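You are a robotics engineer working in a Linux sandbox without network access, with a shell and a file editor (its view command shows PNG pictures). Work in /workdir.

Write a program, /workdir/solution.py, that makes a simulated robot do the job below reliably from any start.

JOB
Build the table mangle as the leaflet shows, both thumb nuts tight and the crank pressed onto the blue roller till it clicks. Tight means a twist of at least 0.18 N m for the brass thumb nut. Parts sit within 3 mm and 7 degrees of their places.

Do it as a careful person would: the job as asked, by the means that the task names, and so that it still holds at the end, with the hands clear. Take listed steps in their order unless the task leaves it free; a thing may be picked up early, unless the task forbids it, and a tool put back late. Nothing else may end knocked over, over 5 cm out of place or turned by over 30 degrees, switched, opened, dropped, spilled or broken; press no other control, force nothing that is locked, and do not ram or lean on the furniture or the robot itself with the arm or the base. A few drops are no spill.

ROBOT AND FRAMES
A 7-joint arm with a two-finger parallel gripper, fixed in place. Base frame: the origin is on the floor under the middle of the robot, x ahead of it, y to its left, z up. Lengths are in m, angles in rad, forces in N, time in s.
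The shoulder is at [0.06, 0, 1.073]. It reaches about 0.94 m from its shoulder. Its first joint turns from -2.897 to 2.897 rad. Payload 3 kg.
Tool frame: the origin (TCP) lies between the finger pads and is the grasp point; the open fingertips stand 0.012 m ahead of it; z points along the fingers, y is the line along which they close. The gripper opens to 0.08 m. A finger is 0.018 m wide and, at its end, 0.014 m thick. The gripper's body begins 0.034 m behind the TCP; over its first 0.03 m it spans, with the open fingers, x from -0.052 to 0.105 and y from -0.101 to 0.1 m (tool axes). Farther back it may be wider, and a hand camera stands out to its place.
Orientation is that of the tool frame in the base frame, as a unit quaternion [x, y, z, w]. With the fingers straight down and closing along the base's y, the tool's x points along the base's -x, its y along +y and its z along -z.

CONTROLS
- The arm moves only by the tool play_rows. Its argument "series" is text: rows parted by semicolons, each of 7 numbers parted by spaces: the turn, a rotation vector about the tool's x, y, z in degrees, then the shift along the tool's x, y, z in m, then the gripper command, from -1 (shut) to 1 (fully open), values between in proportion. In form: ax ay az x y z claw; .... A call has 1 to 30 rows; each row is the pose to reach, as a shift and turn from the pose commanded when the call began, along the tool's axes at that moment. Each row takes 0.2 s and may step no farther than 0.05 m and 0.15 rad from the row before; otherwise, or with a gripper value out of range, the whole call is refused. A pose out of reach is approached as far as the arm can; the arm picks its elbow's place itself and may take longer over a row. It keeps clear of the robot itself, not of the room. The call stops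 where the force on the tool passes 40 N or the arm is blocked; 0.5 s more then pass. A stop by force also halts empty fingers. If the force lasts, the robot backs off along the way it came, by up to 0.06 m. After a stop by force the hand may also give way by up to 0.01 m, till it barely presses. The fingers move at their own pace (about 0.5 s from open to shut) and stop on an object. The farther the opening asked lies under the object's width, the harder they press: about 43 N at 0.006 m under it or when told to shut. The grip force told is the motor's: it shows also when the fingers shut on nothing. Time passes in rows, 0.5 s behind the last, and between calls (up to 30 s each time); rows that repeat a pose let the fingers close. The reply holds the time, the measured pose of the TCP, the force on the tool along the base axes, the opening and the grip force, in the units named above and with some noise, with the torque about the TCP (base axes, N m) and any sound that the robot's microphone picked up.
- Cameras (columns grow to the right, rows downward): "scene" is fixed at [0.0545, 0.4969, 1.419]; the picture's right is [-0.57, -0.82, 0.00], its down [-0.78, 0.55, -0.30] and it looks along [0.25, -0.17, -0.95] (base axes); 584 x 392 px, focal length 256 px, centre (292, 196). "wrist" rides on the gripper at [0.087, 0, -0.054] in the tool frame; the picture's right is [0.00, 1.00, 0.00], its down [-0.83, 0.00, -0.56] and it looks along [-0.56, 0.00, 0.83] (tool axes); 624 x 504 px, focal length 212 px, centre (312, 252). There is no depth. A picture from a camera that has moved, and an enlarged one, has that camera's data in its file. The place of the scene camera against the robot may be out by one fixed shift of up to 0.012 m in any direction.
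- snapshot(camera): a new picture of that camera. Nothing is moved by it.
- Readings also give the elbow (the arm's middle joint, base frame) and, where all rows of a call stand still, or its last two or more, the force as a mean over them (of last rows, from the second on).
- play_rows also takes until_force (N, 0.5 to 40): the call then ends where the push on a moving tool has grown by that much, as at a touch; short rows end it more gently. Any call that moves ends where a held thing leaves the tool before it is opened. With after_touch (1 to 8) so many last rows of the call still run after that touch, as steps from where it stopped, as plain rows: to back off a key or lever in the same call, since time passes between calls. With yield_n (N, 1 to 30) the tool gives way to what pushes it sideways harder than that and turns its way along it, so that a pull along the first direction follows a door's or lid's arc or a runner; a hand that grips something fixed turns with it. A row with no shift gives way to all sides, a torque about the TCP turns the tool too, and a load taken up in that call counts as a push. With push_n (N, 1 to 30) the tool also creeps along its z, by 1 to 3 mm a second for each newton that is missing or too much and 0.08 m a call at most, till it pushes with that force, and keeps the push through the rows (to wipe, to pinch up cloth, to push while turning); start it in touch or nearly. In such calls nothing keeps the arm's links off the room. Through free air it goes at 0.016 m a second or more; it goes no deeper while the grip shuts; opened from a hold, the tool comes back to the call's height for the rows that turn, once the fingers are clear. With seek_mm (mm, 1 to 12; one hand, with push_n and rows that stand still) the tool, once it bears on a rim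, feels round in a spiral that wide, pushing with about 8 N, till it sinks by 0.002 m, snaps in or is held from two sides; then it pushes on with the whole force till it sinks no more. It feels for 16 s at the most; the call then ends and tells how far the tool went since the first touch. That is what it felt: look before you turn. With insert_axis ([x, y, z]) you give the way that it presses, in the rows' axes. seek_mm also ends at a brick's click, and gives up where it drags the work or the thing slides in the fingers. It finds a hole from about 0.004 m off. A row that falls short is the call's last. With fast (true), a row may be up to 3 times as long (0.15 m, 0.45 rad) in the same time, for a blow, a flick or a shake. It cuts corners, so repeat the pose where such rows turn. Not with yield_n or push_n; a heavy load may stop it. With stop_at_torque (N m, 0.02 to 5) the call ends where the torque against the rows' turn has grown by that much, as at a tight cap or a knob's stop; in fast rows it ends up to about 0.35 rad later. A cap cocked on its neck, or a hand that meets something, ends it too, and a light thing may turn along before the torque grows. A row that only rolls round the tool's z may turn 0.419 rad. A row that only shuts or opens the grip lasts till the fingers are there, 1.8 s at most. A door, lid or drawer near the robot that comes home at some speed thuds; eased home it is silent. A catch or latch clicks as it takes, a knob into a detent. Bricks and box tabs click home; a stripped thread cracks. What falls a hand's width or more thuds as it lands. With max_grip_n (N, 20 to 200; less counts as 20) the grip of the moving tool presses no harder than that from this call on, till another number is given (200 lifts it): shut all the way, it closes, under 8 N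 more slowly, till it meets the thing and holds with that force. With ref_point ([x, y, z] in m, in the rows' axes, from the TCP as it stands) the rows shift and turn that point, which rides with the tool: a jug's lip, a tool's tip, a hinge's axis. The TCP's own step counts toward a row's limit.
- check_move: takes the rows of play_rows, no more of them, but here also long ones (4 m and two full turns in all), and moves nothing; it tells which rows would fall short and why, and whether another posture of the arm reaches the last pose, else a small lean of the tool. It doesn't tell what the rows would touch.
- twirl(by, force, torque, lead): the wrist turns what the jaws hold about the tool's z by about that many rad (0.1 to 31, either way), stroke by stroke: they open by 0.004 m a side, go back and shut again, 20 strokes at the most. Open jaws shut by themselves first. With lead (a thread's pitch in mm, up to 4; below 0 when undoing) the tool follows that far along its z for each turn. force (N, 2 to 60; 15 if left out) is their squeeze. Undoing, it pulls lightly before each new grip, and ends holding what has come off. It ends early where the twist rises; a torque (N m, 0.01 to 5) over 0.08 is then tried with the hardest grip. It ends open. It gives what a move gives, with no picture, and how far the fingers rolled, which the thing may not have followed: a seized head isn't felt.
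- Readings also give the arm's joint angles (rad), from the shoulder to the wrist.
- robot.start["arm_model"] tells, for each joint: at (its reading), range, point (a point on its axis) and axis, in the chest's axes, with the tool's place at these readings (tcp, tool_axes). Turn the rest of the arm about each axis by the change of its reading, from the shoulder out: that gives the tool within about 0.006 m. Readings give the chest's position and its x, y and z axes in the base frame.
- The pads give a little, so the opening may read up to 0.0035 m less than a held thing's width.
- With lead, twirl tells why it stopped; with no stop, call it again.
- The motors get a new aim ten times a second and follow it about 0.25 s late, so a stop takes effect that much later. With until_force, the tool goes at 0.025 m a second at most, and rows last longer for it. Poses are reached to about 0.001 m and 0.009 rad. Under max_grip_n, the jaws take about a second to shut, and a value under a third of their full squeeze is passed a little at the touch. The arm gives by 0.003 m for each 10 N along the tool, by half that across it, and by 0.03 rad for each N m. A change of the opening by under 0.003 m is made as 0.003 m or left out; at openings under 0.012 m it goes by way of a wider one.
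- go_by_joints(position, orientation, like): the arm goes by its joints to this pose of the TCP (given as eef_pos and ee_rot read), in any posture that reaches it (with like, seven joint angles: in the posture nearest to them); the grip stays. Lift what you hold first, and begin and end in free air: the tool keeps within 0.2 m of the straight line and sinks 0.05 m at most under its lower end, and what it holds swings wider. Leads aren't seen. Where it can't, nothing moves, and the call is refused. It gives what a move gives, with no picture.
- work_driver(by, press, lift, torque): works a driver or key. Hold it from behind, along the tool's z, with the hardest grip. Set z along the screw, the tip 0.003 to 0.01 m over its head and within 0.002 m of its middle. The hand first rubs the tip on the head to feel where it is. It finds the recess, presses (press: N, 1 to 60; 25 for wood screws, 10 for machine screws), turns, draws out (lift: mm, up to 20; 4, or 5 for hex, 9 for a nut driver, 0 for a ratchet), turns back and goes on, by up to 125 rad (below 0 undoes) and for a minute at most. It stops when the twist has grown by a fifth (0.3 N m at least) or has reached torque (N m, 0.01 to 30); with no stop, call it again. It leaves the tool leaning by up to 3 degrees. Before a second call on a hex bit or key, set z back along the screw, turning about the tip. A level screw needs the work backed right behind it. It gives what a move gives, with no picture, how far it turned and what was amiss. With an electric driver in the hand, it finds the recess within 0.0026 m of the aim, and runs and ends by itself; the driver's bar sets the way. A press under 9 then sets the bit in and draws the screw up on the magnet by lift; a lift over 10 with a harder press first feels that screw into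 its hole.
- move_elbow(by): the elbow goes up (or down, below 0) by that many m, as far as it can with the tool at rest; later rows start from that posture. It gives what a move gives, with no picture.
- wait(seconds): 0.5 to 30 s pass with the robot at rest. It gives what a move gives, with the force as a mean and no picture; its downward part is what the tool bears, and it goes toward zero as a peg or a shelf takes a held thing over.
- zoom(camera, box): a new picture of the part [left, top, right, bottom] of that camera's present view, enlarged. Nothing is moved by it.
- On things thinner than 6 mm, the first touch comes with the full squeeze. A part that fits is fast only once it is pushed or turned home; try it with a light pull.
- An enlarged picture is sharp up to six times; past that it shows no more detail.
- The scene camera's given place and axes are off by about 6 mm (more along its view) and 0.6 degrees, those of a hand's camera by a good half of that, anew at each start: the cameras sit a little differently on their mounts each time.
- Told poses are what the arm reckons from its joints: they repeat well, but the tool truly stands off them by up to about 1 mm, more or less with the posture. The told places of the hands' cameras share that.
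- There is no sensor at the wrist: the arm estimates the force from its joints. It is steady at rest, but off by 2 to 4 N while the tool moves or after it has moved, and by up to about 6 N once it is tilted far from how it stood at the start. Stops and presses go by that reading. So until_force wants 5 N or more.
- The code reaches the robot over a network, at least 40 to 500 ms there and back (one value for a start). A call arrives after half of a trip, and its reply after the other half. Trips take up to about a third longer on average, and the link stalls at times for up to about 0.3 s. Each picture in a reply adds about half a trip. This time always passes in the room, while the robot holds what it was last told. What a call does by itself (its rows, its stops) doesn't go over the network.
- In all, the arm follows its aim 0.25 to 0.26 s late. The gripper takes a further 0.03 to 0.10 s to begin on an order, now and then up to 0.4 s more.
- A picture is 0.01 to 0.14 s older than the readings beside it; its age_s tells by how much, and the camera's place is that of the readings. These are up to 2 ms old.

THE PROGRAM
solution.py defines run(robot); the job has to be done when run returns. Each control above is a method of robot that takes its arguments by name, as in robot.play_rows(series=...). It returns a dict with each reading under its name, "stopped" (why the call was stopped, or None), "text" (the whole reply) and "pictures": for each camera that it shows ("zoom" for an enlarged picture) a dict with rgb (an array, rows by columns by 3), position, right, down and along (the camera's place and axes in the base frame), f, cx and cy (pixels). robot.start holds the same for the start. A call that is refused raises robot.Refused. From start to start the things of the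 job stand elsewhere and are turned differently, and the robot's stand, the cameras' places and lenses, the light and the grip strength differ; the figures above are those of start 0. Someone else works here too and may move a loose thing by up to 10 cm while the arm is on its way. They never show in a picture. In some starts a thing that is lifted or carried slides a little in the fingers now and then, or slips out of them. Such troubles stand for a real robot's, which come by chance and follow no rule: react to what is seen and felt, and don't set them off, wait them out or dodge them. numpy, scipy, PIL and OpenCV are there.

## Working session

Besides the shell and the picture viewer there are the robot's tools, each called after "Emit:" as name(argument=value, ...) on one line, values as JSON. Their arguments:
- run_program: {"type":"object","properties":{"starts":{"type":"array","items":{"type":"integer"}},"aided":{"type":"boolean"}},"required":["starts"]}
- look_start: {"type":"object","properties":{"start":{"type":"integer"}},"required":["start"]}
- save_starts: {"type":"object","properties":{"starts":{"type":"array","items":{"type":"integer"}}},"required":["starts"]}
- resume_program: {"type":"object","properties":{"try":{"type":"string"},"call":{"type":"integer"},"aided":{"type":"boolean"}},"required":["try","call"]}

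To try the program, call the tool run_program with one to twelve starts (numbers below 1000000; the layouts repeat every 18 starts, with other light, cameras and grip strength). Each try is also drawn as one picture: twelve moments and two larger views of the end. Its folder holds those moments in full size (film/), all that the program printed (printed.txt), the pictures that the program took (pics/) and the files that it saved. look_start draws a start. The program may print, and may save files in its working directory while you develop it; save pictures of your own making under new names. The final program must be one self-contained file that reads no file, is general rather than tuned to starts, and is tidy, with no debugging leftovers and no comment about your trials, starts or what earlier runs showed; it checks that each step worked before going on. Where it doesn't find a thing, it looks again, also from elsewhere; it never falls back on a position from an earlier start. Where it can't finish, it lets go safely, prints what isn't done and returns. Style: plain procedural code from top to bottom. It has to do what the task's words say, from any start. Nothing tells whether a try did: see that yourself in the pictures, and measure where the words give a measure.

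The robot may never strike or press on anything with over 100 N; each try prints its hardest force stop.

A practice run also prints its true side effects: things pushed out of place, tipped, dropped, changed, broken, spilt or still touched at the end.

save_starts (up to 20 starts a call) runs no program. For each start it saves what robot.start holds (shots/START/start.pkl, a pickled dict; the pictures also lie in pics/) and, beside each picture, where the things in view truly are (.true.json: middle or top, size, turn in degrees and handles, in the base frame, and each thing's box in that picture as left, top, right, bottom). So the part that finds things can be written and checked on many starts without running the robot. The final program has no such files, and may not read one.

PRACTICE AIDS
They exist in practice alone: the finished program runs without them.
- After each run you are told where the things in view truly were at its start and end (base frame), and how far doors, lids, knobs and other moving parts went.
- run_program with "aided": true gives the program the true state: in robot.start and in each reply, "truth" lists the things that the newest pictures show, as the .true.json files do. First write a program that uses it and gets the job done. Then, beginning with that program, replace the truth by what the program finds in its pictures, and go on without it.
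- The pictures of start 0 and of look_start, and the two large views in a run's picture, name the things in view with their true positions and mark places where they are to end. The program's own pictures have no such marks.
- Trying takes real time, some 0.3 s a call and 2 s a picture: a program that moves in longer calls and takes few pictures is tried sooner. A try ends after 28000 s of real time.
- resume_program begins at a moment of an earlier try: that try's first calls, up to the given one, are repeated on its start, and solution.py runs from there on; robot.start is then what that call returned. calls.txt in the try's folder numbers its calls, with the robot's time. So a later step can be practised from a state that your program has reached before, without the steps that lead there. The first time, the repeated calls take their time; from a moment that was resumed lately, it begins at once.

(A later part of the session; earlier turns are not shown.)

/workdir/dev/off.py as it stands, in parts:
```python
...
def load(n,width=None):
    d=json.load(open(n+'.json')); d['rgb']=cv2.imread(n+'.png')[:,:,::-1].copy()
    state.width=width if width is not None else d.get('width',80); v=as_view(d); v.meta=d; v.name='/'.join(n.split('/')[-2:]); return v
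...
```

```bash
cd /workdir && cat src/80_build.py dev/devlib.py dev/build.sh dev/resume.sh dev/ed.py
```

```text
# ---------------------------------------------------------------- putting parts in

STAND_OFF = 10
TWO_WAYS = [np.eye(4), turn(Z, 180)]
ANY_WAY = [turn(Z, yaw) for yaw in range(0, 360, 15)]


def frame_from_here(points):
    """The frame's pose as the hand's camera sees it round the points, free of the arm's own errors."""
    view = photo(apply(state.frame, points * MM), 6)
    screens = placed(state.built) + [(SHAPES[state.held.name], view.tool @ state.held.T)]
    T, share, _ = fit(FRAME, state.frame, [view], trust(0.7, 0.1), (2.5, 2, 1.5, 1, 0.7, 0.7), screens)
    centre = pose(points.mean(0) * MM); log('frame here %.2f' % share, g6(inv(state.frame) @ T @ centre, centre)); show(view, FRAME, T)  # dev
    return T if share > 0.4 else state.frame


def line_up(step):
    """Brings the held part to its way in and measures it against the frame; gives the tool's pose at the seat."""
    held, frame = state.held, None
    held.tries += 1
    x = step.place[0, 3] / MM
    marks = box((x - 15, x + 15) if x else (-110, 110), (-30, 30), (90, 160) if x else (10, 160))
    for _ in range(4):
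        seat, room = seat_for(held.T, held.width, step)
        log('seat room %.1f' % room)  # dev
        if room < 0.5:
            held.tries += 1
            raise Trouble("the hand has no room to put the %s in as it holds it" % step.name)
        way_in = pose(-step.way * (step.depth + STAND_OFF) * MM) @ seat
        if step.aside and frame is None:
            travel(state.frame @ shift(y=-step.aside) @ way_in @ inv(held.T))
            frame = frame_from_here(marks if step.name == "top bar" else box((-110, 110), (-70, -20), (10, 60)))
        travel(state.frame @ way_in @ inv(held.T))
        before = held.T
        look_in_hand(trust(0.05, 0.1))
        if max(distance(before, held.T)) < 2:
            state.way_back = -state.frame[:3, :3] @ step.way, state.aim
            return (frame_from_here(marks) if frame is None else frame) @ seat @ inv(held.T)
    raise Trouble("the %s keeps sliding in the fingers" % step.name)


def work_in(seated, step, force, enough):
    """Feels the held part along its way to the seat, trying a little to each side where it catches,
    till it is within so many millimetres."""
    way = state.frame[:3, :3] @ step.way
    u, v = (state.frame[:3, :3] @ axis for axis in (Y, np.cross(step.way, Y)))
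    beyond = 0 if step.early else 1.5
    for a, b in (0, 0), (1, 0), (-1, 0), (0, 1), (0, -1):
        goal = pose((a * u + b * v + beyond * way) * MM) @ seated
        if feel(goal, way, force, max(12, step.depth / 5)) - beyond < enough:
            return
        move(pose(-way * 9 * MM) @ state.aim, step=10)
    raise Trouble("the %s did not go in" % step.name)


def lower_in(step):
    """Lets the held part down into its place and leaves it there."""
    work_in(line_up(step), step, step.force, 2)
    shelf = step.name == "feed shelf"
    state.built.append(Part(step.name, raised(let_go(5 if shelf else 3).T, -step.early)))
    if shelf:
        state.way_back = -state.aim[:3, 2], state.aim @ shift(z=-45)
    draw_back()


def twist_while_turning(strokes):
    """The mean twist about the vertical that the arm feels as the tool turns on clockwise, a little at a time."""
    readings = []
    for _ in range(strokes):
        play([state.aim @ turn(Z, 6)] * 2)
        readings.append(state.reply["ft_torque"][2])
    log('twist', readings)  # dev
    return np.mean(readings[strokes // 3:])


def tighten(over_nut):
    """Twirls the nut under the tool down its stud, and turns it on with the hardest grip till it bears the twist."""
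    for _ in range(3):
        for _ in range(4):
            reply = note(state.robot.twirl(by=31, torque=0.3, lead=1))
            state.aim, state.opening = state.tool, state.width
            log('twirl', reply['stopped'], reply.get('fingers rolled'), in_frame(state.tool[:3, 3]))  # dev
            if reply["stopped"]:
                break
        move(pose(over_nut, state.aim[:3, :3]) @ turn(Z, np.degrees(0.3 - state.joints[6])), step=2)
        idle = twist_while_turning(6)
        set_opening(0)
        twist = twist_while_turning(9) - idle
        log('TWIST %.2f w %.1f' % (twist, state.width), state.heard)  # dev
        set_opening(37)
        if twist > 0.18:
            return True
    return False


def screw_on(step):
    """Sets the held nut on its stud, searching round where it meets the stud's tip, and turns it till it is tight."""
    seated = line_up(step)
    if feel(seated, -Z, 8) > 1.5:
        play([state.aim] * 2, push_n=8, seek_mm=3)
        log('seek', state.reply['stopped'], g6(inv(state.frame) @ state.tool, inv(state.frame) @ seated))  # dev
    if (state.tool - seated)[2, 3] > 4 * MM:
        raise Trouble("the thumb nut did not go onto its stud")
    state.built.append(Part(step.name, raised(state.tool @ state.held.T, -step.early)))
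    state.held = None
    if not tighten(at_height(state.tool, seated[2, 3] - (step.early - 0.5) * MM)[:3, 3]):
        state.faults.append("a thumb nut did not get tight")
    draw_back()


def press_on(step):
    """Slides the held crank onto the blue roller's shaft and presses till it clicks."""
    seated = line_up(step)
    way = state.frame[:3, :3] @ step.way
    state.heard = ""
    work_in(seated, step, step.force, 3)
    for _ in range(16):
        if "snap" in state.heard or "click" in state.heard:
            break
        play([pose(way * MM) @ state.aim] * 2)
        log('press', in_frame(state.tool[:3, 3]), state.force @ state.frame[:3, :3], state.heard)  # dev
    else:
        raise Trouble("the crank did not click")
    state.way_back = None
    state.built.append(Part(step.name, seated @ state.held.T))
    move(pose(way * ((seated - state.aim)[:3, 3] @ way)) @ state.aim, step=2)
    let_go()
    move(raised(state.aim, HOVER), step=10)
    note(state.robot.wait(seconds=25))


# ---------------------------------------------------------------- the leaflet's steps

def step_for(name, place, turns, depth, fasten=lower_in, early=0, way=-Z, lean=40, aside=0, force=14):
    """A step: the part's place in the frame, its like turns there, and how far before it the way in begins. The part
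    is let go early by so much; one that hides the frame is first held aside by so much, to look past it."""
    seats = [pose(-way * early * MM) @ place @ T for T in turns]
    return SimpleNamespace(name=name, place=place, seats=seats, depth=depth, fasten=fasten, early=early, way=way,
                           lean=lean, aside=aside, force=force)


STEPS = [
    step_for("gutter", shift(z=12), TWO_WAYS, 125),
    *[step_for("brass bearing", shift(s * UPRIGHT_X, 0, 30), TWO_WAYS, 38, early=67) for s in ENDS],
    step_for("plain roller", shift(z=51), TWO_WAYS, 95),
    step_for("blue roller", shift(z=89), TWO_WAYS[:1], 57),
    *[step_for("black bearing", shift(s * UPRIGHT_X, 0, 96), TWO_WAYS, 39) for s in ENDS],
    *[step_for("spring", shift(s * UPRIGHT_X, 0, 110), ANY_WAY, 25) for s in ENDS],
    step_for("top bar", shift(z=POST_TOP), TWO_WAYS, 26, aside=70),
    *[step_for("thumb nut", shift(s * UPRIGHT_X, -s * STUD_Y, 142), ANY_WAY, 11, screw_on, early=6, lean=2) for s in ENDS],
    step_for("crank", shift(124.5, 0, 89), [np.eye(4), turn(X, 180)], 18, press_on, way=-X, force=8),
    step_for("feed shelf", shift(0, -52, 12), TWO_WAYS, 18, lean=70, aside=48, force=8),
]


def measure(part, step):
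    """Looks how a part sits in the frame. Gives its offset from its place in the frame's millimetres and how many
    degrees it is askew, or None where it does not show there."""
    shape, others = SHAPES[part.name], placed(other for other in state.built if other is not part)
    views = [None]
    for _ in range(2):
        views = look_at(centre_of(part), radius_of(part.name) + (22 if part.name in SMALL else 0), part, views[0])
        frame = fit(FRAME, state.frame, views, trust(1.5, 0.2), (3, 2, 1.5, 1, 0.7), others + [(shape, part.T)])[0]
        seen = frame @ inv(state.frame)
        screens = [(FRAME, frame)] + [(other, seen @ T) for other, T in others]
        guesses = [seen @ part.T, frame @ step.place]
        if part.name == "crank":
            guesses = [frame @ step.place @ turn(X, angle) for angle in range(-180, 1, 10)]
        elif part.name.endswith("roller"):
            guesses = [frame @ shift(x) @ step.place for x in (-3, 0, 3)]
        T, share, _ = best_fit(shape, guesses, views, trust(2, 3), (3, 2, 1.5, 1, 0.7, 0.5), screens)
        built_log(part, step, inv(frame) @ T, share, views, T, frame)  # dev
        if share > 0.45:
            part.T = inv(seen) @ T
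            return offset_of(inv(frame) @ T, step)
    return None


def offset_of(T, step):
    point = middle_of(step.name) * (step.name != "crank")
    axes = [0] if step.name == "crank" or step.name.endswith("roller") else [2] if len(step.seats) > 2 else [0, 2]
    askew = max(np.degrees(np.arccos(min(1, abs(T[:3, k] @ step.place[:3, k])))) for k in axes)
    return (apply(T, point) - apply(step.place, point)) / MM, askew


def slide_roller(part, mm):
    """Slides a roller along its axis, holding it by its body, or by the crank's hub once that is on."""
    by_hub = any(other.name == "crank" for other in state.built)
    z, width = in_frame(part.T[:3, 3])[2], 22 if by_hub else 38
    places = [(129.5 - mm, 0, -22), (129.5 - mm, 180, 22)] if by_hub else [(-22, 0, 0), (22, 180, 0)]
    tools = [state.frame @ shift(x, 0, z) @ pointing_down(yaw, tilt) for x, yaw, tilt in places]
    tool = next((tool for tool in tools if in_reach(tool, raised(tool, HOVER))), None)
    if tool is None:
        raise Trouble("the hand cannot get at the %s" % part.name)
    state.opening = width + 12
    travel(raised(tool, HOVER))
    close_on(tool, Z, width)
    move(pose(state.frame[:3, 0] * mm * MM) @ state.aim, step=1)
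    set_opening(width + 12)
    draw_back()


def centre_roller(number):
    """A roller has play along its axis and can creep; this keeps it in the middle."""
    part, step = state.built[number], STEPS[number]
    for _ in range(3):
        found = measure(part, step)
        if found is None or abs(found[0][0]) < 1.3:
            return
        log('CENTRE', part.name, found[0])  # dev
        slide_roller(part, -found[0][0])


def confirm(number):
    """Checks that a step's part sits in its place; one that does not counts as loose again."""
    part, step = state.built[number], STEPS[number]
    if step.name.endswith("roller"):
        centre_roller(number)
    found = measure(part, step)
    if found and (np.linalg.norm(found[0]) < 2.8 and found[1] < 7 or step.fasten is not lower_in):
        return
    if step.fasten is lower_in:
        state.built.remove(part)
        state.loose += [part] * bool(found)
    raise Trouble("the %s does not sit as it should" % step.name)


def carry_out(number):
    """One step of the leaflet, tried again where something goes wrong."""
    step = STEPS[number]
    checkpoint(); log('=====', number, step.name)  # dev
    for _ in range(8):
        try:
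            draw_back()
            if len(state.built) == number:
                if state.held and (state.held.tries > 1 or state.held.name != step.name):
                    put_down()
                if not state.held:
                    if step.name == "black bearing":
                        centre_roller(BLUE_ROLLER)
                    fetch(step)
                step.fasten(step)
            return confirm(number)
        except (Trouble, state.robot.Refused) as trouble:
            print("Trying again: %s." % trouble)
            log('TROUBLE', trouble); checkpoint()  # dev
    raise Trouble("the %s could not be fitted" % step.name)


BLUE_ROLLER = 4


def inspect():
    """A last look at all that is built."""
    centre_roller(BLUE_ROLLER)
    for part, step in zip(state.built, STEPS):
        found = measure(part, step)
        if found is None or np.linalg.norm(found[0]) > 3 or found[1] > 7:
            state.faults.append("the %s may not sit in its place" % step.name)


def clear_hand():
    """Sets down what is still held and takes the hand well away."""
    draw_back()
    if state.held:
        put_down()
    state.opening = FULL_OPENING
    travel(state.frame @ shift(0, -170, 280) @ pointing_down(-90))


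def begin(robot):
    arm = {key: np.array(value) for key, value in robot.start["arm_model"].items()}
    arm["chest"] = np.array(robot.start["chest position"])
    vars(state).update(robot=robot, arm=arm, shoulder=arm["chest"] + arm["point"][0], mount=np.eye(4), frame=None,
                       focal=robot.start["pictures"]["wrist"]["f"], opening=FULL_OPENING, heard="", way_back=None,
                       built=[], loose=[], held=None, faults=[], surveys=0)
    note(robot.start)
    state.aim = state.tool


def run(robot):
    robot = Spy(robot)  # dev
    resume(robot) if CP else None  # dev
    if not CP:  # dev
        begin(robot)
    try:
        if not CP:  # dev
            find_frame()
        for number in range(len(state.built), len(STEPS)):
            carry_out(number)
        inspect()
    except (Trouble, robot.Refused) as trouble:
        state.faults.append(str(trouble))
    try:
        if state.frame is not None:
            clear_hand()
    except (Trouble, robot.Refused) as trouble:
        state.faults.append(str(trouble))
    if len(state.built) < len(STEPS):
        state.faults.append("still to be fitted: " + ", ".join(step.name for step in STEPS[len(state.built):]))
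    print("Not done: %s." % "; ".join(state.faults) if state.faults else "The mangle is built.")
    report()  # dev

# ---- dev helpers
import json, os, time
np.set_printoptions(precision=2, suppress=True, linewidth=190)
TRUTH = []; CP = None
NAME = {'mangle gutter':'gutter','drive roller':'blue roller','coil spring':'spring','mangle top bar':'top bar','brass thumb nut':'thumb nut','black roller crank':'crank'}
def g6(A, B): d = gap(A, B); return np.r_[d[:3] / MM, np.degrees(d[3:])].round(1)
def log(*a):
    with open('log.txt', 'a') as f: print('[%d]' % getattr(state, 'calls', 0), *a, file=f)
def show(view, shape, T, back=0):
    im = view.rgb[:, :, ::-1].copy()
    if shape is not None:
        for p in edge_points(SHAPES[shape] if isinstance(shape, str) else shape, T, view, view.screens)[1]:
            cv2.circle(im, tuple(int(round(x * 8)) for x in p - .5), 7, (0, 255, 0), -1, cv2.LINE_AA, 3)
    cv2.imwrite('s%03d.jpg' % (state.calls - back), im)
def keep_view(v, name, **extra):
    cv2.imwrite(name + '.png', v.rgb[:, :, ::-1])
    json.dump(dict(position=v.told[:3,3].tolist(), right=v.told[:3,0].tolist(), down=v.told[:3,1].tolist(), along=v.told[:3,2].tolist(), f=v.f, cx=v.centre[0], cy=v.centre[1], width=state.width, **extra), open(name + '.json', 'w'))
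def keep_views(views, name):
    for i, v in enumerate(views): keep_view(v, '%s%03d_%d' % (name, state.calls, i))
    checkpoint(quiet=True)
def checkpoint(quiet=False):
    import pickle
    d = {k: getattr(state, k) for k in ('mount','frame','aim','opening','focal','arm','shoulder','grey','calls','way_back','faults','surveys','joints') if hasattr(state, k)}
    d.update(built=[(p.name, p.T) for p in state.built], loose=[(p.name, p.T) for p in state.loose], held=state.held, truth=TRUTH)
    pickle.dump(d, open('cp%03d.pkl' % state.calls, 'wb'))
    if not quiet: log('CHECKPOINT cpu %.0f' % time.process_time())
def nearest_truth(p, name=None):
    ts = [t for t in TRUTH if t['call'] >= state.calls - 2 and t['n'] in SHAPES and name in (None, t['n'])]
    return min(ts, key=lambda t: np.linalg.norm(t['centre'] - p)) if ts else None
def seen_log(best, score, spot, views):
    p = centre_of(best) if best else spot; t = nearest_truth(p)
    log('match', best and best.name, '%.2f' % score, in_frame(p).round(), best and 'lean %.0f' % lean_of(best.name, best.T), t and 'truth %s T%d %s' % (t['n'], t['tilt'], ((p - t['centre']) / MM).round(1)))
    show(views[1], best and best.name, best and best.T)
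    if not best or score < .7 or (t and t['n'] != best.name): keep_views(views, 'close')
def built_log(part, step, rel, share, views, T, frame):
    t = nearest_truth(centre_of(part), part.name); o = offset_of(rel, step); F = [u for u in TRUTH if 'frame' in u['n']]
    tr = ''
    if t and F:
        R = state.frame[:3, :3]; tr = 'truth %s T%d' % ((((np.array(t['centre']) - F[0]['centre']) @ R) / MM + [0, -9, 79] - apply(step.place, middle_of(part.name)) / MM).round(1), t['tilt'])
    log('SITS %s %.2f' % (part.name, share), o[0].round(1), '%.1f' % o[1], tr, 'frame', g6(inv(state.frame) @ frame @ step.place, step.place)[:3]); show(views[1], part.name, T)
    if share < .6: keep_views(views, 'sits')
class Spy:
    def __init__(s, r): s.r = r; s.start = r.start; s.Refused = r.Refused; state.calls = 0; s.eat(r.start)
    def eat(s, rep):
        for t in rep.get('truth') or []:
            n = NAME.get(t['name'], t['name'])
            TRUTH[:] = [u for u in TRUTH if not (u['n'] == n and (n not in SMALL or np.linalg.norm(np.subtract(u['centre'], t['centre'])) < .01))] + [dict(t, n=n, call=state.calls)]
        return rep
    def __getattr__(s, n):
        def f(**k):
            state.calls += 1; rep = s.eat(getattr(s.r, n)(**k))
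            with open('replies.txt', 'a') as g: print(state.calls, n, {a: b for a, b in k.items() if a != 'series'}, rep['text'].replace('\n', ' | ') if n != 'zoom' else '', file=g)
            if n != 'zoom':
                tail = rep['text'].split('chest axes')[-1].partition('\n')[2].replace('\n', ' | ')
                if tail and n != 'twirl' and not ('until_force' in k and tail.startswith('stopped in row') and 'grown' in tail and 'heard' not in tail): log('   TEXT', tail[:200])
            return rep
        return f
def resume(robot):
    import pickle, base64
    d = pickle.loads(base64.b64decode(CP))
    vars(state).update(robot=robot, heard=''); note(robot.start)
    TRUTH[:] = d.pop('truth', TRUTH); d.pop('joints', None)
    for k, v in d.items(): setattr(state, k, [Part(*p) for p in v] if k in ('built', 'loose') else v)
def report():
    log('END', state.faults, 'cpu %.0f' % time.process_time(), 't', state.reply['t'])
#!/bin/sh
cd /workdir; cat src/[0-8]*.py dev/devlib.py "$@" > solution.py; python -c "import solution"; python -m pyflakes solution.py 2>/dev/null | grep -v "imported but"
#!/bin/sh
# usage: resume.sh checkpoint.pkl extra.py
cd /workdir; cp="$1"; shift; cat src/[0-8]*.py dev/devlib.py "$@" > solution.py; echo "CP = '$(base64 -w0 $cp)'" >> solution.py; python -c "import solution"
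def sub(path, old, new, count=1):
    path = '/workdir/src/' + [f for f in __import__('os').listdir('/workdir/src') if f.startswith(path)][0]
    s = open(path).read()
    assert old in s, (path, old)
    open(path, 'w').write(s.replace(old, new, count))
def cut(path, first, last, new):
    path = '/workdir/src/' + [f for f in __import__('os').listdir('/workdir/src') if f.startswith(path)][0]
    s = open(path).read(); a = s.index(first); b = s.index(last, a) if last else len(s)
    open(path, 'w').write(s[:a] + new + s[b:])
```

```bash
cd /workdir && cat dev/off.py dev/o_leaf.py dev/lay.py dev/sh.py dev/tile.py; ls runs | tail -12; ls runs/028* | head -40
```

```text
import sys,json,glob,os,time,pickle
for f in sorted(glob.glob('/workdir/src/[0-8]*.py')): exec(compile(open(f).read(),f,'exec'))
np.set_printoptions(precision=2,suppress=True,linewidth=190)
_s=pickle.load(open('/workdir/shots/0/start.pkl','rb'))
state.arm={k:np.array(v) for k,v in _s['arm_model'].items()}; state.arm['chest']=np.array(_s['chest position']); state.shoulder=state.arm['chest']+state.arm['point'][0]
state.mount=np.eye(4); state.focal=212
def load(n,width=None):
    d=json.load(open(n+'.json')); d['rgb']=cv2.imread(n+'.png')[:,:,::-1].copy()
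    state.width=width if width is not None else d.get('width',80); v=as_view(d); v.meta=d; v.name='/'.join(n.split('/')[-2:]); return v
def true_frame(d):
    f=[t for t in json.load(open(d+'/truth.json')) if 'frame' in t['name']][0]
    return pose([*f['centre'][:2],.729])@turn(Z,f['yaw'])@shift(0,9,0)
def use(d):
    state.mount,state.frame=np.load(f'/workdir/dev/cal/{os.path.basename(d)}.npy')
def overlay(v,items,screens=()):
    im=v.rgb[:,:,::-1].copy()
    for shape,T in items:
        Q,px,n=edge_points(shape,T,v,[*v.screens,*screens])
        for p in px: cv2.circle(im,tuple(int(round(x*8)) for x in p-.5),7,(0,255,0),-1,cv2.LINE_AA,3)
    cv2.putText(im,getattr(v,'name',''),(4,16),0,.55,(0,255,255),1); return im
def sheet(ims,cols,sc=1,out='/workdir/dev/t.png'):
    ims=[cv2.resize(i,None,fx=sc,fy=sc,interpolation=cv2.INTER_AREA) for i in ims]
    h=max(i.shape[0] for i in ims); w=max(i.shape[1] for i in ims)
    ims=[np.pad(i,((0,h-i.shape[0]),(0,w-i.shape[1]),(0,0))) for i in ims]
    while len(ims)%cols: ims.append(ims[0]*0)
    cv2.imwrite(out,np.vstack([np.hstack(ims[i:i+cols]) for i in range(0,len(ims),cols)]))
def g6(A,B): d=gap(A,B); return np.r_[d[:3]/MM,np.degrees(d[3:])]
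NAME={'mangle gutter':'gutter','drive roller':'blue roller','coil spring':'spring','mangle top bar':'top bar','brass thumb nut':'thumb nut','black roller crank':'crank'}
def truths(d):
    out=[]
    for t in json.load(open(d+'/truth.json')):
        n=NAME.get(t['name'],t['name'])
        if n in SHAPES: out.append((n,np.array(t['centre']),t))
    return out
def mosaic(d,i):
    a,b=load(f'{d}/survey{i}0'),load(f'{d}/survey{i}1'); f=a.f*.75
    def span(v): return (np.array([[0,0],[624,504]])-v.centre)/v.f
    lo=np.minimum(span(a)[0],span(b)[0]); hi=np.maximum(span(a)[1],span(b)[1]); lo[0]=max(span(a)[0,0],span(b)[0,0]); hi[0]=min(span(a)[1,0],span(b)[1,0])
    size=((hi-lo)*f).astype(int); g=np.stack(np.meshgrid(np.arange(size[0]),np.arange(size[1])),-1)+.5; flat=g/f+lo
    im=sample(a.rgb,flat*a.f+a.centre); pb=flat*b.f+b.centre; m=inside(b,pb,0)&~inside(a,flat*a.f+a.centre,0); im[m]=sample(b.rgb,pb)[m]
    state.width=80; v=as_view(dict(a.meta,rgb=im,f=f,cx=-lo[0]*f,cy=-lo[1]*f)); v.name=f'{d[-2:]}/{i}'; return v
def log(*a): print(*a)
def restore(f):
    d=pickle.load(open(f,'rb')); d.pop('truth',None)
    for k,v in d.items(): setattr(state,k,[Part(*p) for p in v] if k in('built','loose') else v)
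    state.width=state.held.width if state.held else state.opening; state.tool=state.aim
def paths(f):
    for l in open(f):
        q0,aim,ser,q1=json.loads(l); aim=np.array(aim)
        rows=[np.array(r.split(),float) for r in ser.split(';')]
        yield np.array(q0),[aim@pose(r[3:6],Rotation.from_rotvec(np.radians(r[:3])).as_matrix()) for r in rows],np.array(q1)
def seen_log(*a): pass
def show(*a): pass
def keep_views(*a): pass
def built_log(*a): pass
def checkpoint(*a): pass
exec(open('/workdir/dev/off.py').read())
ims=[]
for s in range(18):
    st=pickle.load(open(f'shots/{s}/start.pkl','rb')); p=st['pictures']['scene']
    F=[t for t in json.load(open(f'shots/{s}/pics/000_scene.true.json'))['things'] if 'frame' in t['name']][0]
    fr=pose([*F['centre'][:2],.729])@turn(Z,F['yaw'])@shift(0,9,0)
    state.width=80; v=as_view(p)
    xs=np.arange(-600,650,2.5); ys=np.arange(300,-50,-2.5)
    P=np.stack(np.meshgrid(xs,ys),-1); P=np.concatenate([P,np.full_like(P[...,:1],-9)],-1)*MM
    im=sample(v.rgb,project(v,apply(fr,P)))[:,:,::-1].copy()
    for y in (100,150): cv2.line(im,(0,int((300-y)/2.5)),(620,int((300-y)/2.5)),(0,255,0),1)
    cv2.putText(im,str(s),(4,16),0,.55,(0,255,255),2); ims.append(im)
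sheet(ims,3,1)
import pickle, json, numpy as np
for s in range(18):
    T={}
    for cam in ['scene','wrist']:
        for t in json.load(open(f'shots/{s}/pics/000_{cam}.true.json'))['things']:
            T[(t['name'],tuple(t['centre']))]=t
    F=[t for t in T.values() if 'frame' in t['name']][0]
    a=np.radians(F['yaw']); R=np.array([[np.cos(a),np.sin(a)],[-np.sin(a),np.cos(a)]])
    print('==',s,F['centre'],F['yaw'],'robot at',np.round(R@(np.array([0.06,0])-F['centre'][:2]),3), len(T))
    o=[]
    for k in sorted(T):
        t=T[k]
        if t is F or 'board' in k[0]: continue
        q=R@(np.array(t['centre'][:2])-F['centre'][:2])
        n=''.join(w[:2] for w in t['name'].split()[-2:])
        y=(t['yaw']-F['yaw']+180)%360-180
        o.append(f"{n}({q[0]*1000:.0f},{q[1]*1000:.0f},{t['centre'][2]*1000-729:.0f};{y:.0f}"+(f" T{t['tilt']}" if t['tilt'] and not(t['tilt']==90 and 'ro' in n[2:]) else '')+")")
    print('  ',' '.join(o))
import sys,glob,subprocess
# usage: sh.py rundir first last [cols scale]
d,a,b=sys.argv[1],int(sys.argv[2]),int(sys.argv[3])
fs=[f for f in sorted(glob.glob(d+'/s[0-9]*.jpg')) if a<=int(f.split('/')[-1][1:-4])<=b]
subprocess.run(['python','dev/tile.py','dev/t.png',*(sys.argv[4:6] or ['3','0.8']),'0',*fs])
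import sys,cv2,numpy as np
# usage: tile.py out cols scale flip files...
out,cols,sc,flip=sys.argv[1],int(sys.argv[2]),float(sys.argv[3]),int(sys.argv[4])
ims=[]
for f in sys.argv[5:]:
    i=cv2.imread(f)
    if flip: i=i[::-1,::-1].copy()
    i=cv2.resize(i,None,fx=sc,fy=sc,interpolation=cv2.INTER_AREA if sc<1 else cv2.INTER_CUBIC)
    cv2.putText(i,f.split('/')[-1][:-4],(4,16),0,0.5,(0,255,255),1)
    ims.append(i)
h=max(i.shape[0] for i in ims);w=max(i.shape[1] for i in ims)
rows=(len(ims)+cols-1)//cols
M=np.zeros((rows*h,cols*w,3),np.uint8)
for k,i in enumerate(ims): M[k//cols*h:k//cols*h+i.shape[0],k%cols*w:k%cols*w+i.shape[1]]=i
cv2.imwrite(out,M)
026_start48
026_start51
026_start52
026_start53
027_start0
027_start11
027_start2
027_start3
028_start0
028_start11
028_start2
028_start3
runs/028_start0:
calls.txt
close030_0.json
close030_0.png
close030_1.json
close030_1.png
close038_0.json
close038_0.png
close038_1.json
close038_1.png
close063_0.json
close063_0.png
close063_1.json
close063_1.png
cp012.pkl
cp018.pkl
cp030.pkl
cp038.pkl
cp063.pkl
cp090.pkl
cp116.pkl
cp141.pkl
cp145.pkl
cp149.pkl
cp153.pkl
cp157.pkl
cp161.pkl
cp165.pkl
cp169.pkl
cp173.pkl
film
film.png
log.txt
pics
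printed.txt
replies.txt
s022.jpg
s026.jpg
s030.jpg
s034.jpg
```

```bash
cd /workdir && ls data | head -40; ls data/18 | head -60; python - <<'E'
import json
for t in json.load(open('shots/3/pics/000_scene.true.json'))['things']: print({k:v for k,v in t.items() if k!='box'})
E
```

```text
18
19
20
21
22
23
24
25
26
27
28
29
30
33
34
cal0.json
cal0.png
cal1.json
cal1.png
cal2.json
cal2.png
calls.txt
close01.json
close01.png
close02.json
close02.png
close03.json
close03.png
close04.json
close04.png
close05.json
close05.png
close06.json
close06.png
close07.json
close07.png
close08.json
close08.png
close09.json
close09.png
close10.json
close10.png
close11.json
close11.png
close12.json
close12.png
close13.json
close13.png
close14.json
close14.png
film
film.png
fing30.json
fing30.png
fing70.json
fing70.png
over.json
over.png
pics
printed.txt
solution.py
survey00.json
survey00.png
survey01.json
survey01.png
survey10.json
survey10.png
survey11.json
survey11.png
survey20.json
survey20.png
survey21.json
survey21.png
truth.json
{'name': 'table mangle frame', 'centre': [0.491, 0.515, 0.808], 'size': [0.236, 0.118, 0.158], 'yaw': -44.0, 'tilt': 0, 'foot_top_z': [0.729, 0.887]}
{'name': 'mangle gutter', 'centre': [0.352, 0.359, 0.737], 'size': [0.184, 0.056, 0.016], 'yaw': 11.0, 'tilt': 0, 'foot_top_z': [0.729, 0.745]}
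{'name': 'plain roller', 'centre': [0.731, 0.31, 0.748], 'size': [0.038, 0.038, 0.232], 'yaw': -132.0, 'tilt': 90, 'foot_top_z': [0.729, 0.767]}
{'name': 'drive roller', 'centre': [0.687, 0.248, 0.748], 'size': [0.038, 0.038, 0.255], 'yaw': -136.0, 'tilt': 90, 'foot_top_z': [0.729, 0.767]}
{'name': 'brass bearing', 'centre': [0.287, 0.526, 0.736], 'size': [0.023, 0.028, 0.014], 'yaw': -123.0, 'tilt': 0, 'foot_top_z': [0.729, 0.743]}
{'name': 'black bearing', 'centre': [0.288, 0.452, 0.741], 'size': [0.023, 0.028, 0.024], 'yaw': 23.0, 'tilt': 0, 'foot_top_z': [0.729, 0.753]}
{'name': 'coil spring', 'centre': [0.332, 0.596, 0.741], 'size': [0.018, 0.018, 0.024], 'yaw': -44.0, 'tilt': 0, 'foot_top_z': [0.729, 0.753]}
{'name': 'brass bearing', 'centre': [0.268, 0.6, 0.736], 'size': [0.023, 0.028, 0.014], 'yaw': -3.0, 'tilt': 0, 'foot_top_z': [0.729, 0.743]}
{'name': 'black bearing', 'centre': [0.164, 0.458, 0.741], 'size': [0.023, 0.028, 0.024], 'yaw': 76.0, 'tilt': 0, 'foot_top_z': [0.729, 0.753]}
{'name': 'coil spring', 'centre': [0.231, 0.545, 0.741], 'size': [0.018, 0.018, 0.024], 'yaw': 175.0, 'tilt': 0, 'foot_top_z': [0.729, 0.753]}
{'name': 'mangle top bar', 'centre': [0.316, 0.716, 0.742], 'size': [0.224, 0.058, 0.026], 'yaw': -44.0, 'tilt': 0, 'foot_top_z': [0.729, 0.755]}
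{'name': 'feed shelf', 'centre': [0.095, 0.562, 0.757], 'size': [0.17, 0.044, 0.056], 'yaw': 157.0, 'tilt': 0, 'foot_top_z': [0.729, 0.785]}
{'name': 'brass thumb nut', 'centre': [0.149, 0.667, 0.737], 'size': [0.026, 0.026, 0.016], 'yaw': -179.0, 'tilt': 0, 'foot_top_z': [0.729, 0.745]}
{'name': 'brass thumb nut', 'centre': [0.153, 0.731, 0.737], 'size': [0.026, 0.026, 0.016], 'yaw': -170.0, 'tilt': 0, 'foot_top_z': [0.729, 0.745]}
{'name': 'black roller crank', 'centre': [0.611, 0.23, 0.739], 'size': [0.078, 0.022, 0.064], 'yaw': -56.0, 'tilt': 89, 'foot_top_z': [0.726, 0.753]}
{'name': 'grey work board', 'centre': [0.44, 0.42, 0.732], 'size': [0.88, 0.34, 0.025], 'yaw': -44.0, 'tilt': 0, 'foot_top_z': [0.72, 0.745]}
```

```bash
cd /workdir && python dev/tile.py dev/t.png 3 0.8 0 data/18/over*.png data/21/over*.png data/24/over*.png data/20/over*.png data/29/over*.png data/25/over*.png; ls data/*/over*.png | head -30
```

```text
data/18/over.png
data/19/over.png
data/20/over.png
data/21/over.png
data/22/over.png
data/23/over.png
data/24/over.png
data/25/over.png
data/26/over.png
data/27/over.png
data/28/over.png
data/29/over.png
data/30/over.png
data/33/over.png
data/34/over.png
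```

View /workdir/dev/t.png

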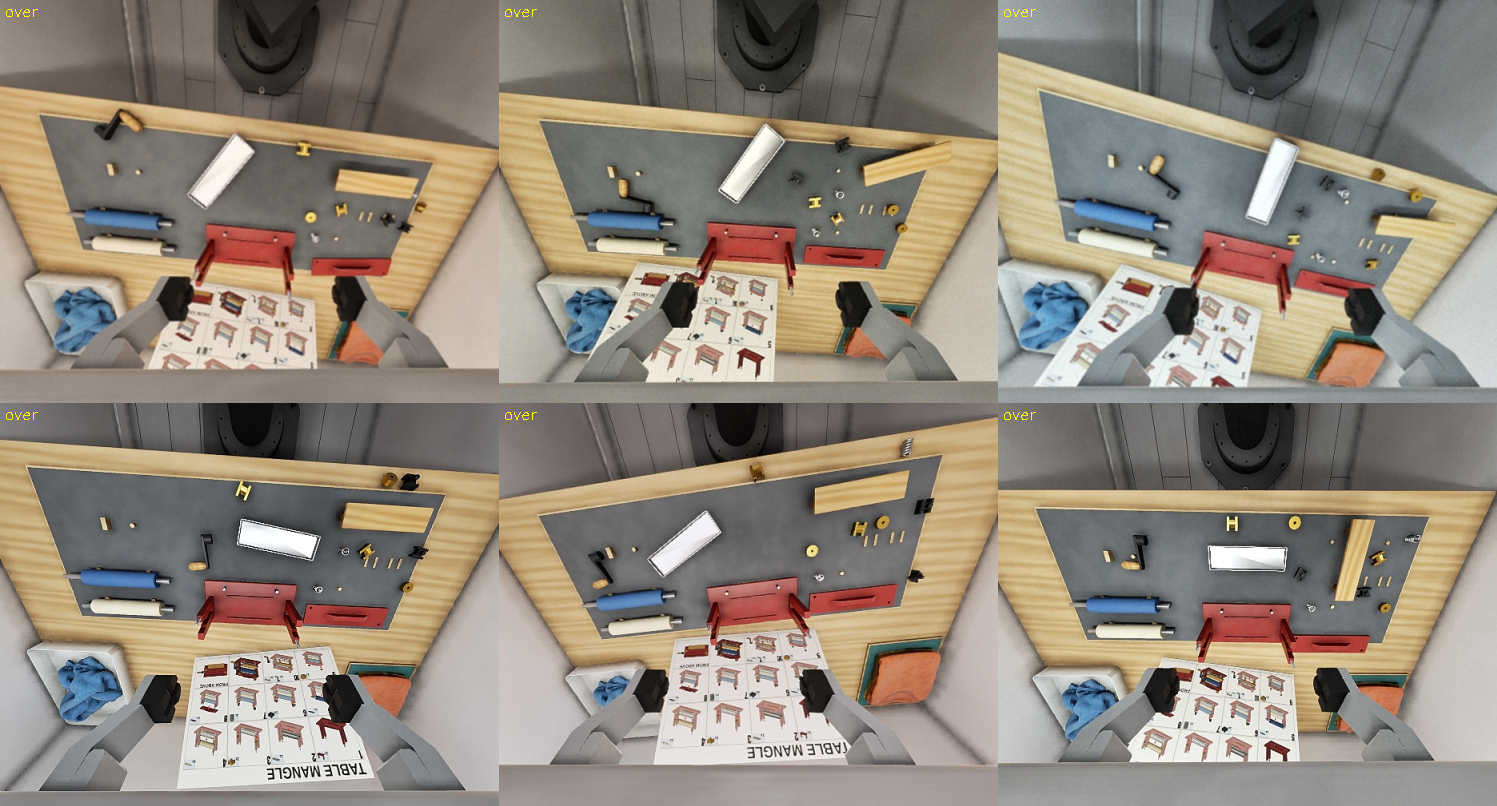

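```bash
cd /workdir && grep -rl -i "leaflet\|sheet" shots/*/pics/*.true.json data/*/truth.json 2>/dev/null | head -30; grep -h -i -r "leaflet" runs/*/*.txt 2>/dev/null | cut -c1-250 | head -20; python dev/o_leaf.py
```

```text
shots/1/pics/000_scene.true.json
shots/1/pics/000_wrist.true.json
shots/14/pics/000_scene.true.json
shots/14/pics/000_wrist.true.json
data/19/truth.json
data/20/truth.json
data/21/truth.json
data/22/truth.json
data/23/truth.json
data/24/truth.json
data/25/truth.json
data/26/truth.json
data/27/truth.json
data/28/truth.json
data/29/truth.json
data/30/truth.json
data/33/truth.json
data/34/truth.json
```

View /workdir/dev/t.png

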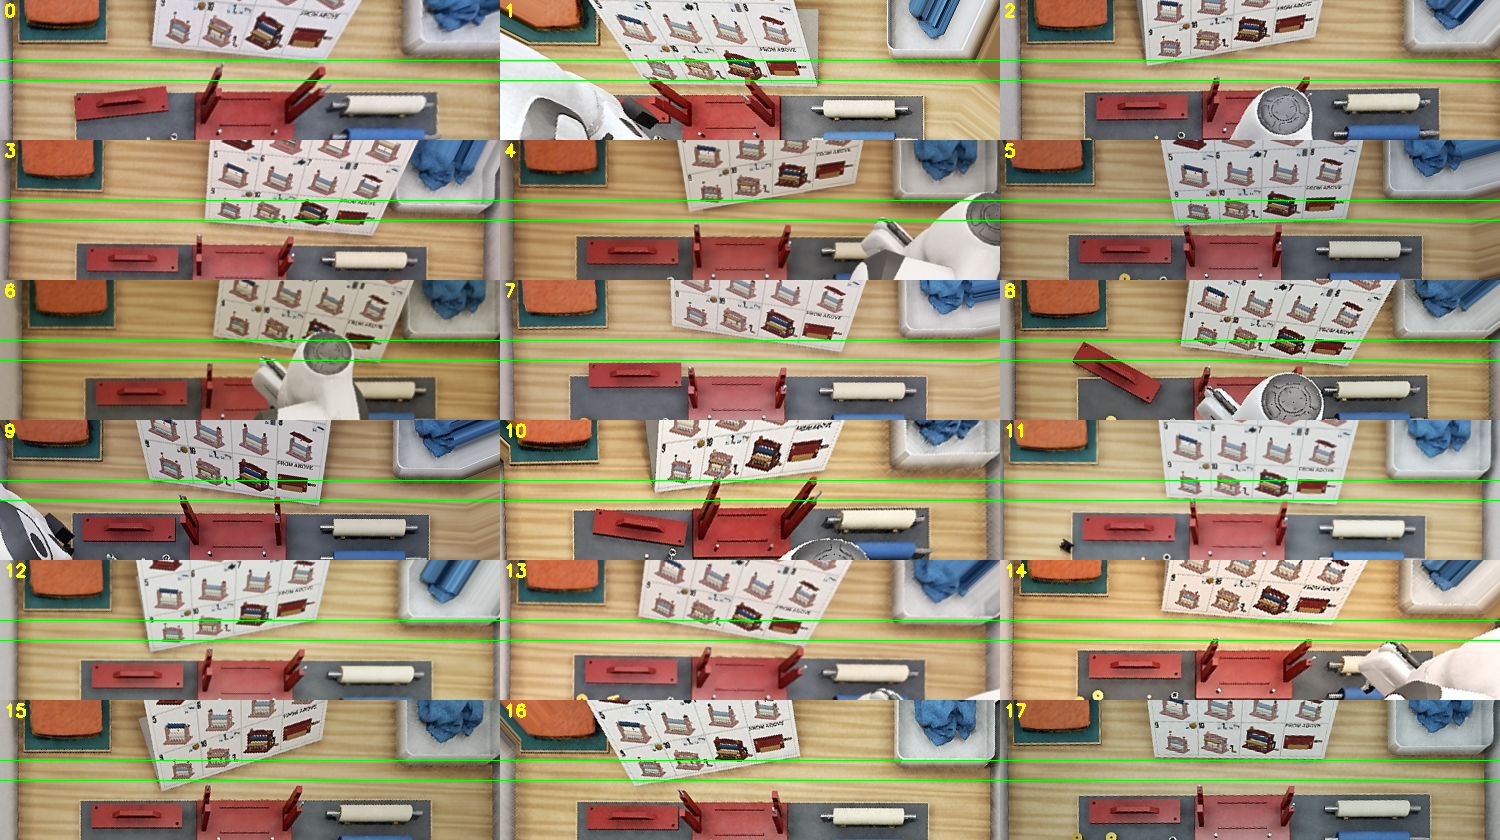

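```bash
cd /workdir && python - <<'E'
import json,glob,numpy as np
for d in sorted(glob.glob('data/*')):
    T=json.load(open(d+'/truth.json'))
    F=[t for t in T if 'frame' in t['name']][0]
    a=np.radians(F['yaw']); R=np.array([[np.cos(a),np.sin(a)],[-np.sin(a),np.cos(a)]])
    for t in T:
        if 'leaf' in t['name'].lower() or 'sheet' in t['name'].lower():
            q=R@(np.array(t['centre'][:2])-F['centre'][:2])*1000+[0,-9]
            print(d,int(d[-2:])%18,t['name'],q.round(),t['centre'][2],t['size'],(t['yaw']-F['yaw']+180)%360-180,t['tilt'],t.get('foot_top_z'))
E
```

```text
data/19 1 mangle leaflet [ -4. 177.] 0.853 [0.42, 0.193, 0.265] -1.0 0 [0.72, 0.985]
data/20 2 mangle leaflet [-59. 247.] 0.853 [0.42, 0.193, 0.265] 9.0 0 [0.72, 0.985]
data/21 3 mangle leaflet [131. 192.] 0.853 [0.42, 0.193, 0.265] -5.0 0 [0.72, 0.985]
data/22 4 mangle leaflet [ 64. 250.] 0.853 [0.42, 0.193, 0.265] 10.0 0 [0.72, 0.985]
data/23 5 mangle leaflet [ 64. 183.] 0.853 [0.42, 0.193, 0.265] 2.0 0 [0.72, 0.985]
data/24 6 mangle leaflet [136. 222.] 0.853 [0.42, 0.193, 0.265] -9.0 0 [0.72, 0.985]
data/25 7 mangle leaflet [ 65. 242.] 0.853 [0.42, 0.193, 0.265] -9.0 0 [0.72, 0.985]
data/26 8 mangle leaflet [ 74. 202.] 0.853 [0.42, 0.193, 0.265] -7.0 0 [0.72, 0.985]
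data/27 9 mangle leaflet [  5. 203.] 0.853 [0.42, 0.193, 0.265] -9.0 0 [0.72, 0.985]
data/28 10 mangle leaflet [-11. 220.] 0.853 [0.42, 0.193, 0.265] 7.0 0 [0.72, 0.985]
data/29 11 mangle leaflet [ 39. 184.] 0.853 [0.42, 0.193, 0.265] -2.0 0 [0.72, 0.985]
data/30 12 mangle leaflet [-45. 212.] 0.853 [0.42, 0.193, 0.265] 11.0 0 [0.72, 0.985]
data/33 15 mangle leaflet [-33. 235.] 0.853 [0.42, 0.193, 0.265] 18.0 0 [0.72, 0.985]
data/34 16 mangle leaflet [-77. 229.] 0.853 [0.42, 0.193, 0.265] 11.0 0 [0.72, 0.985]
```

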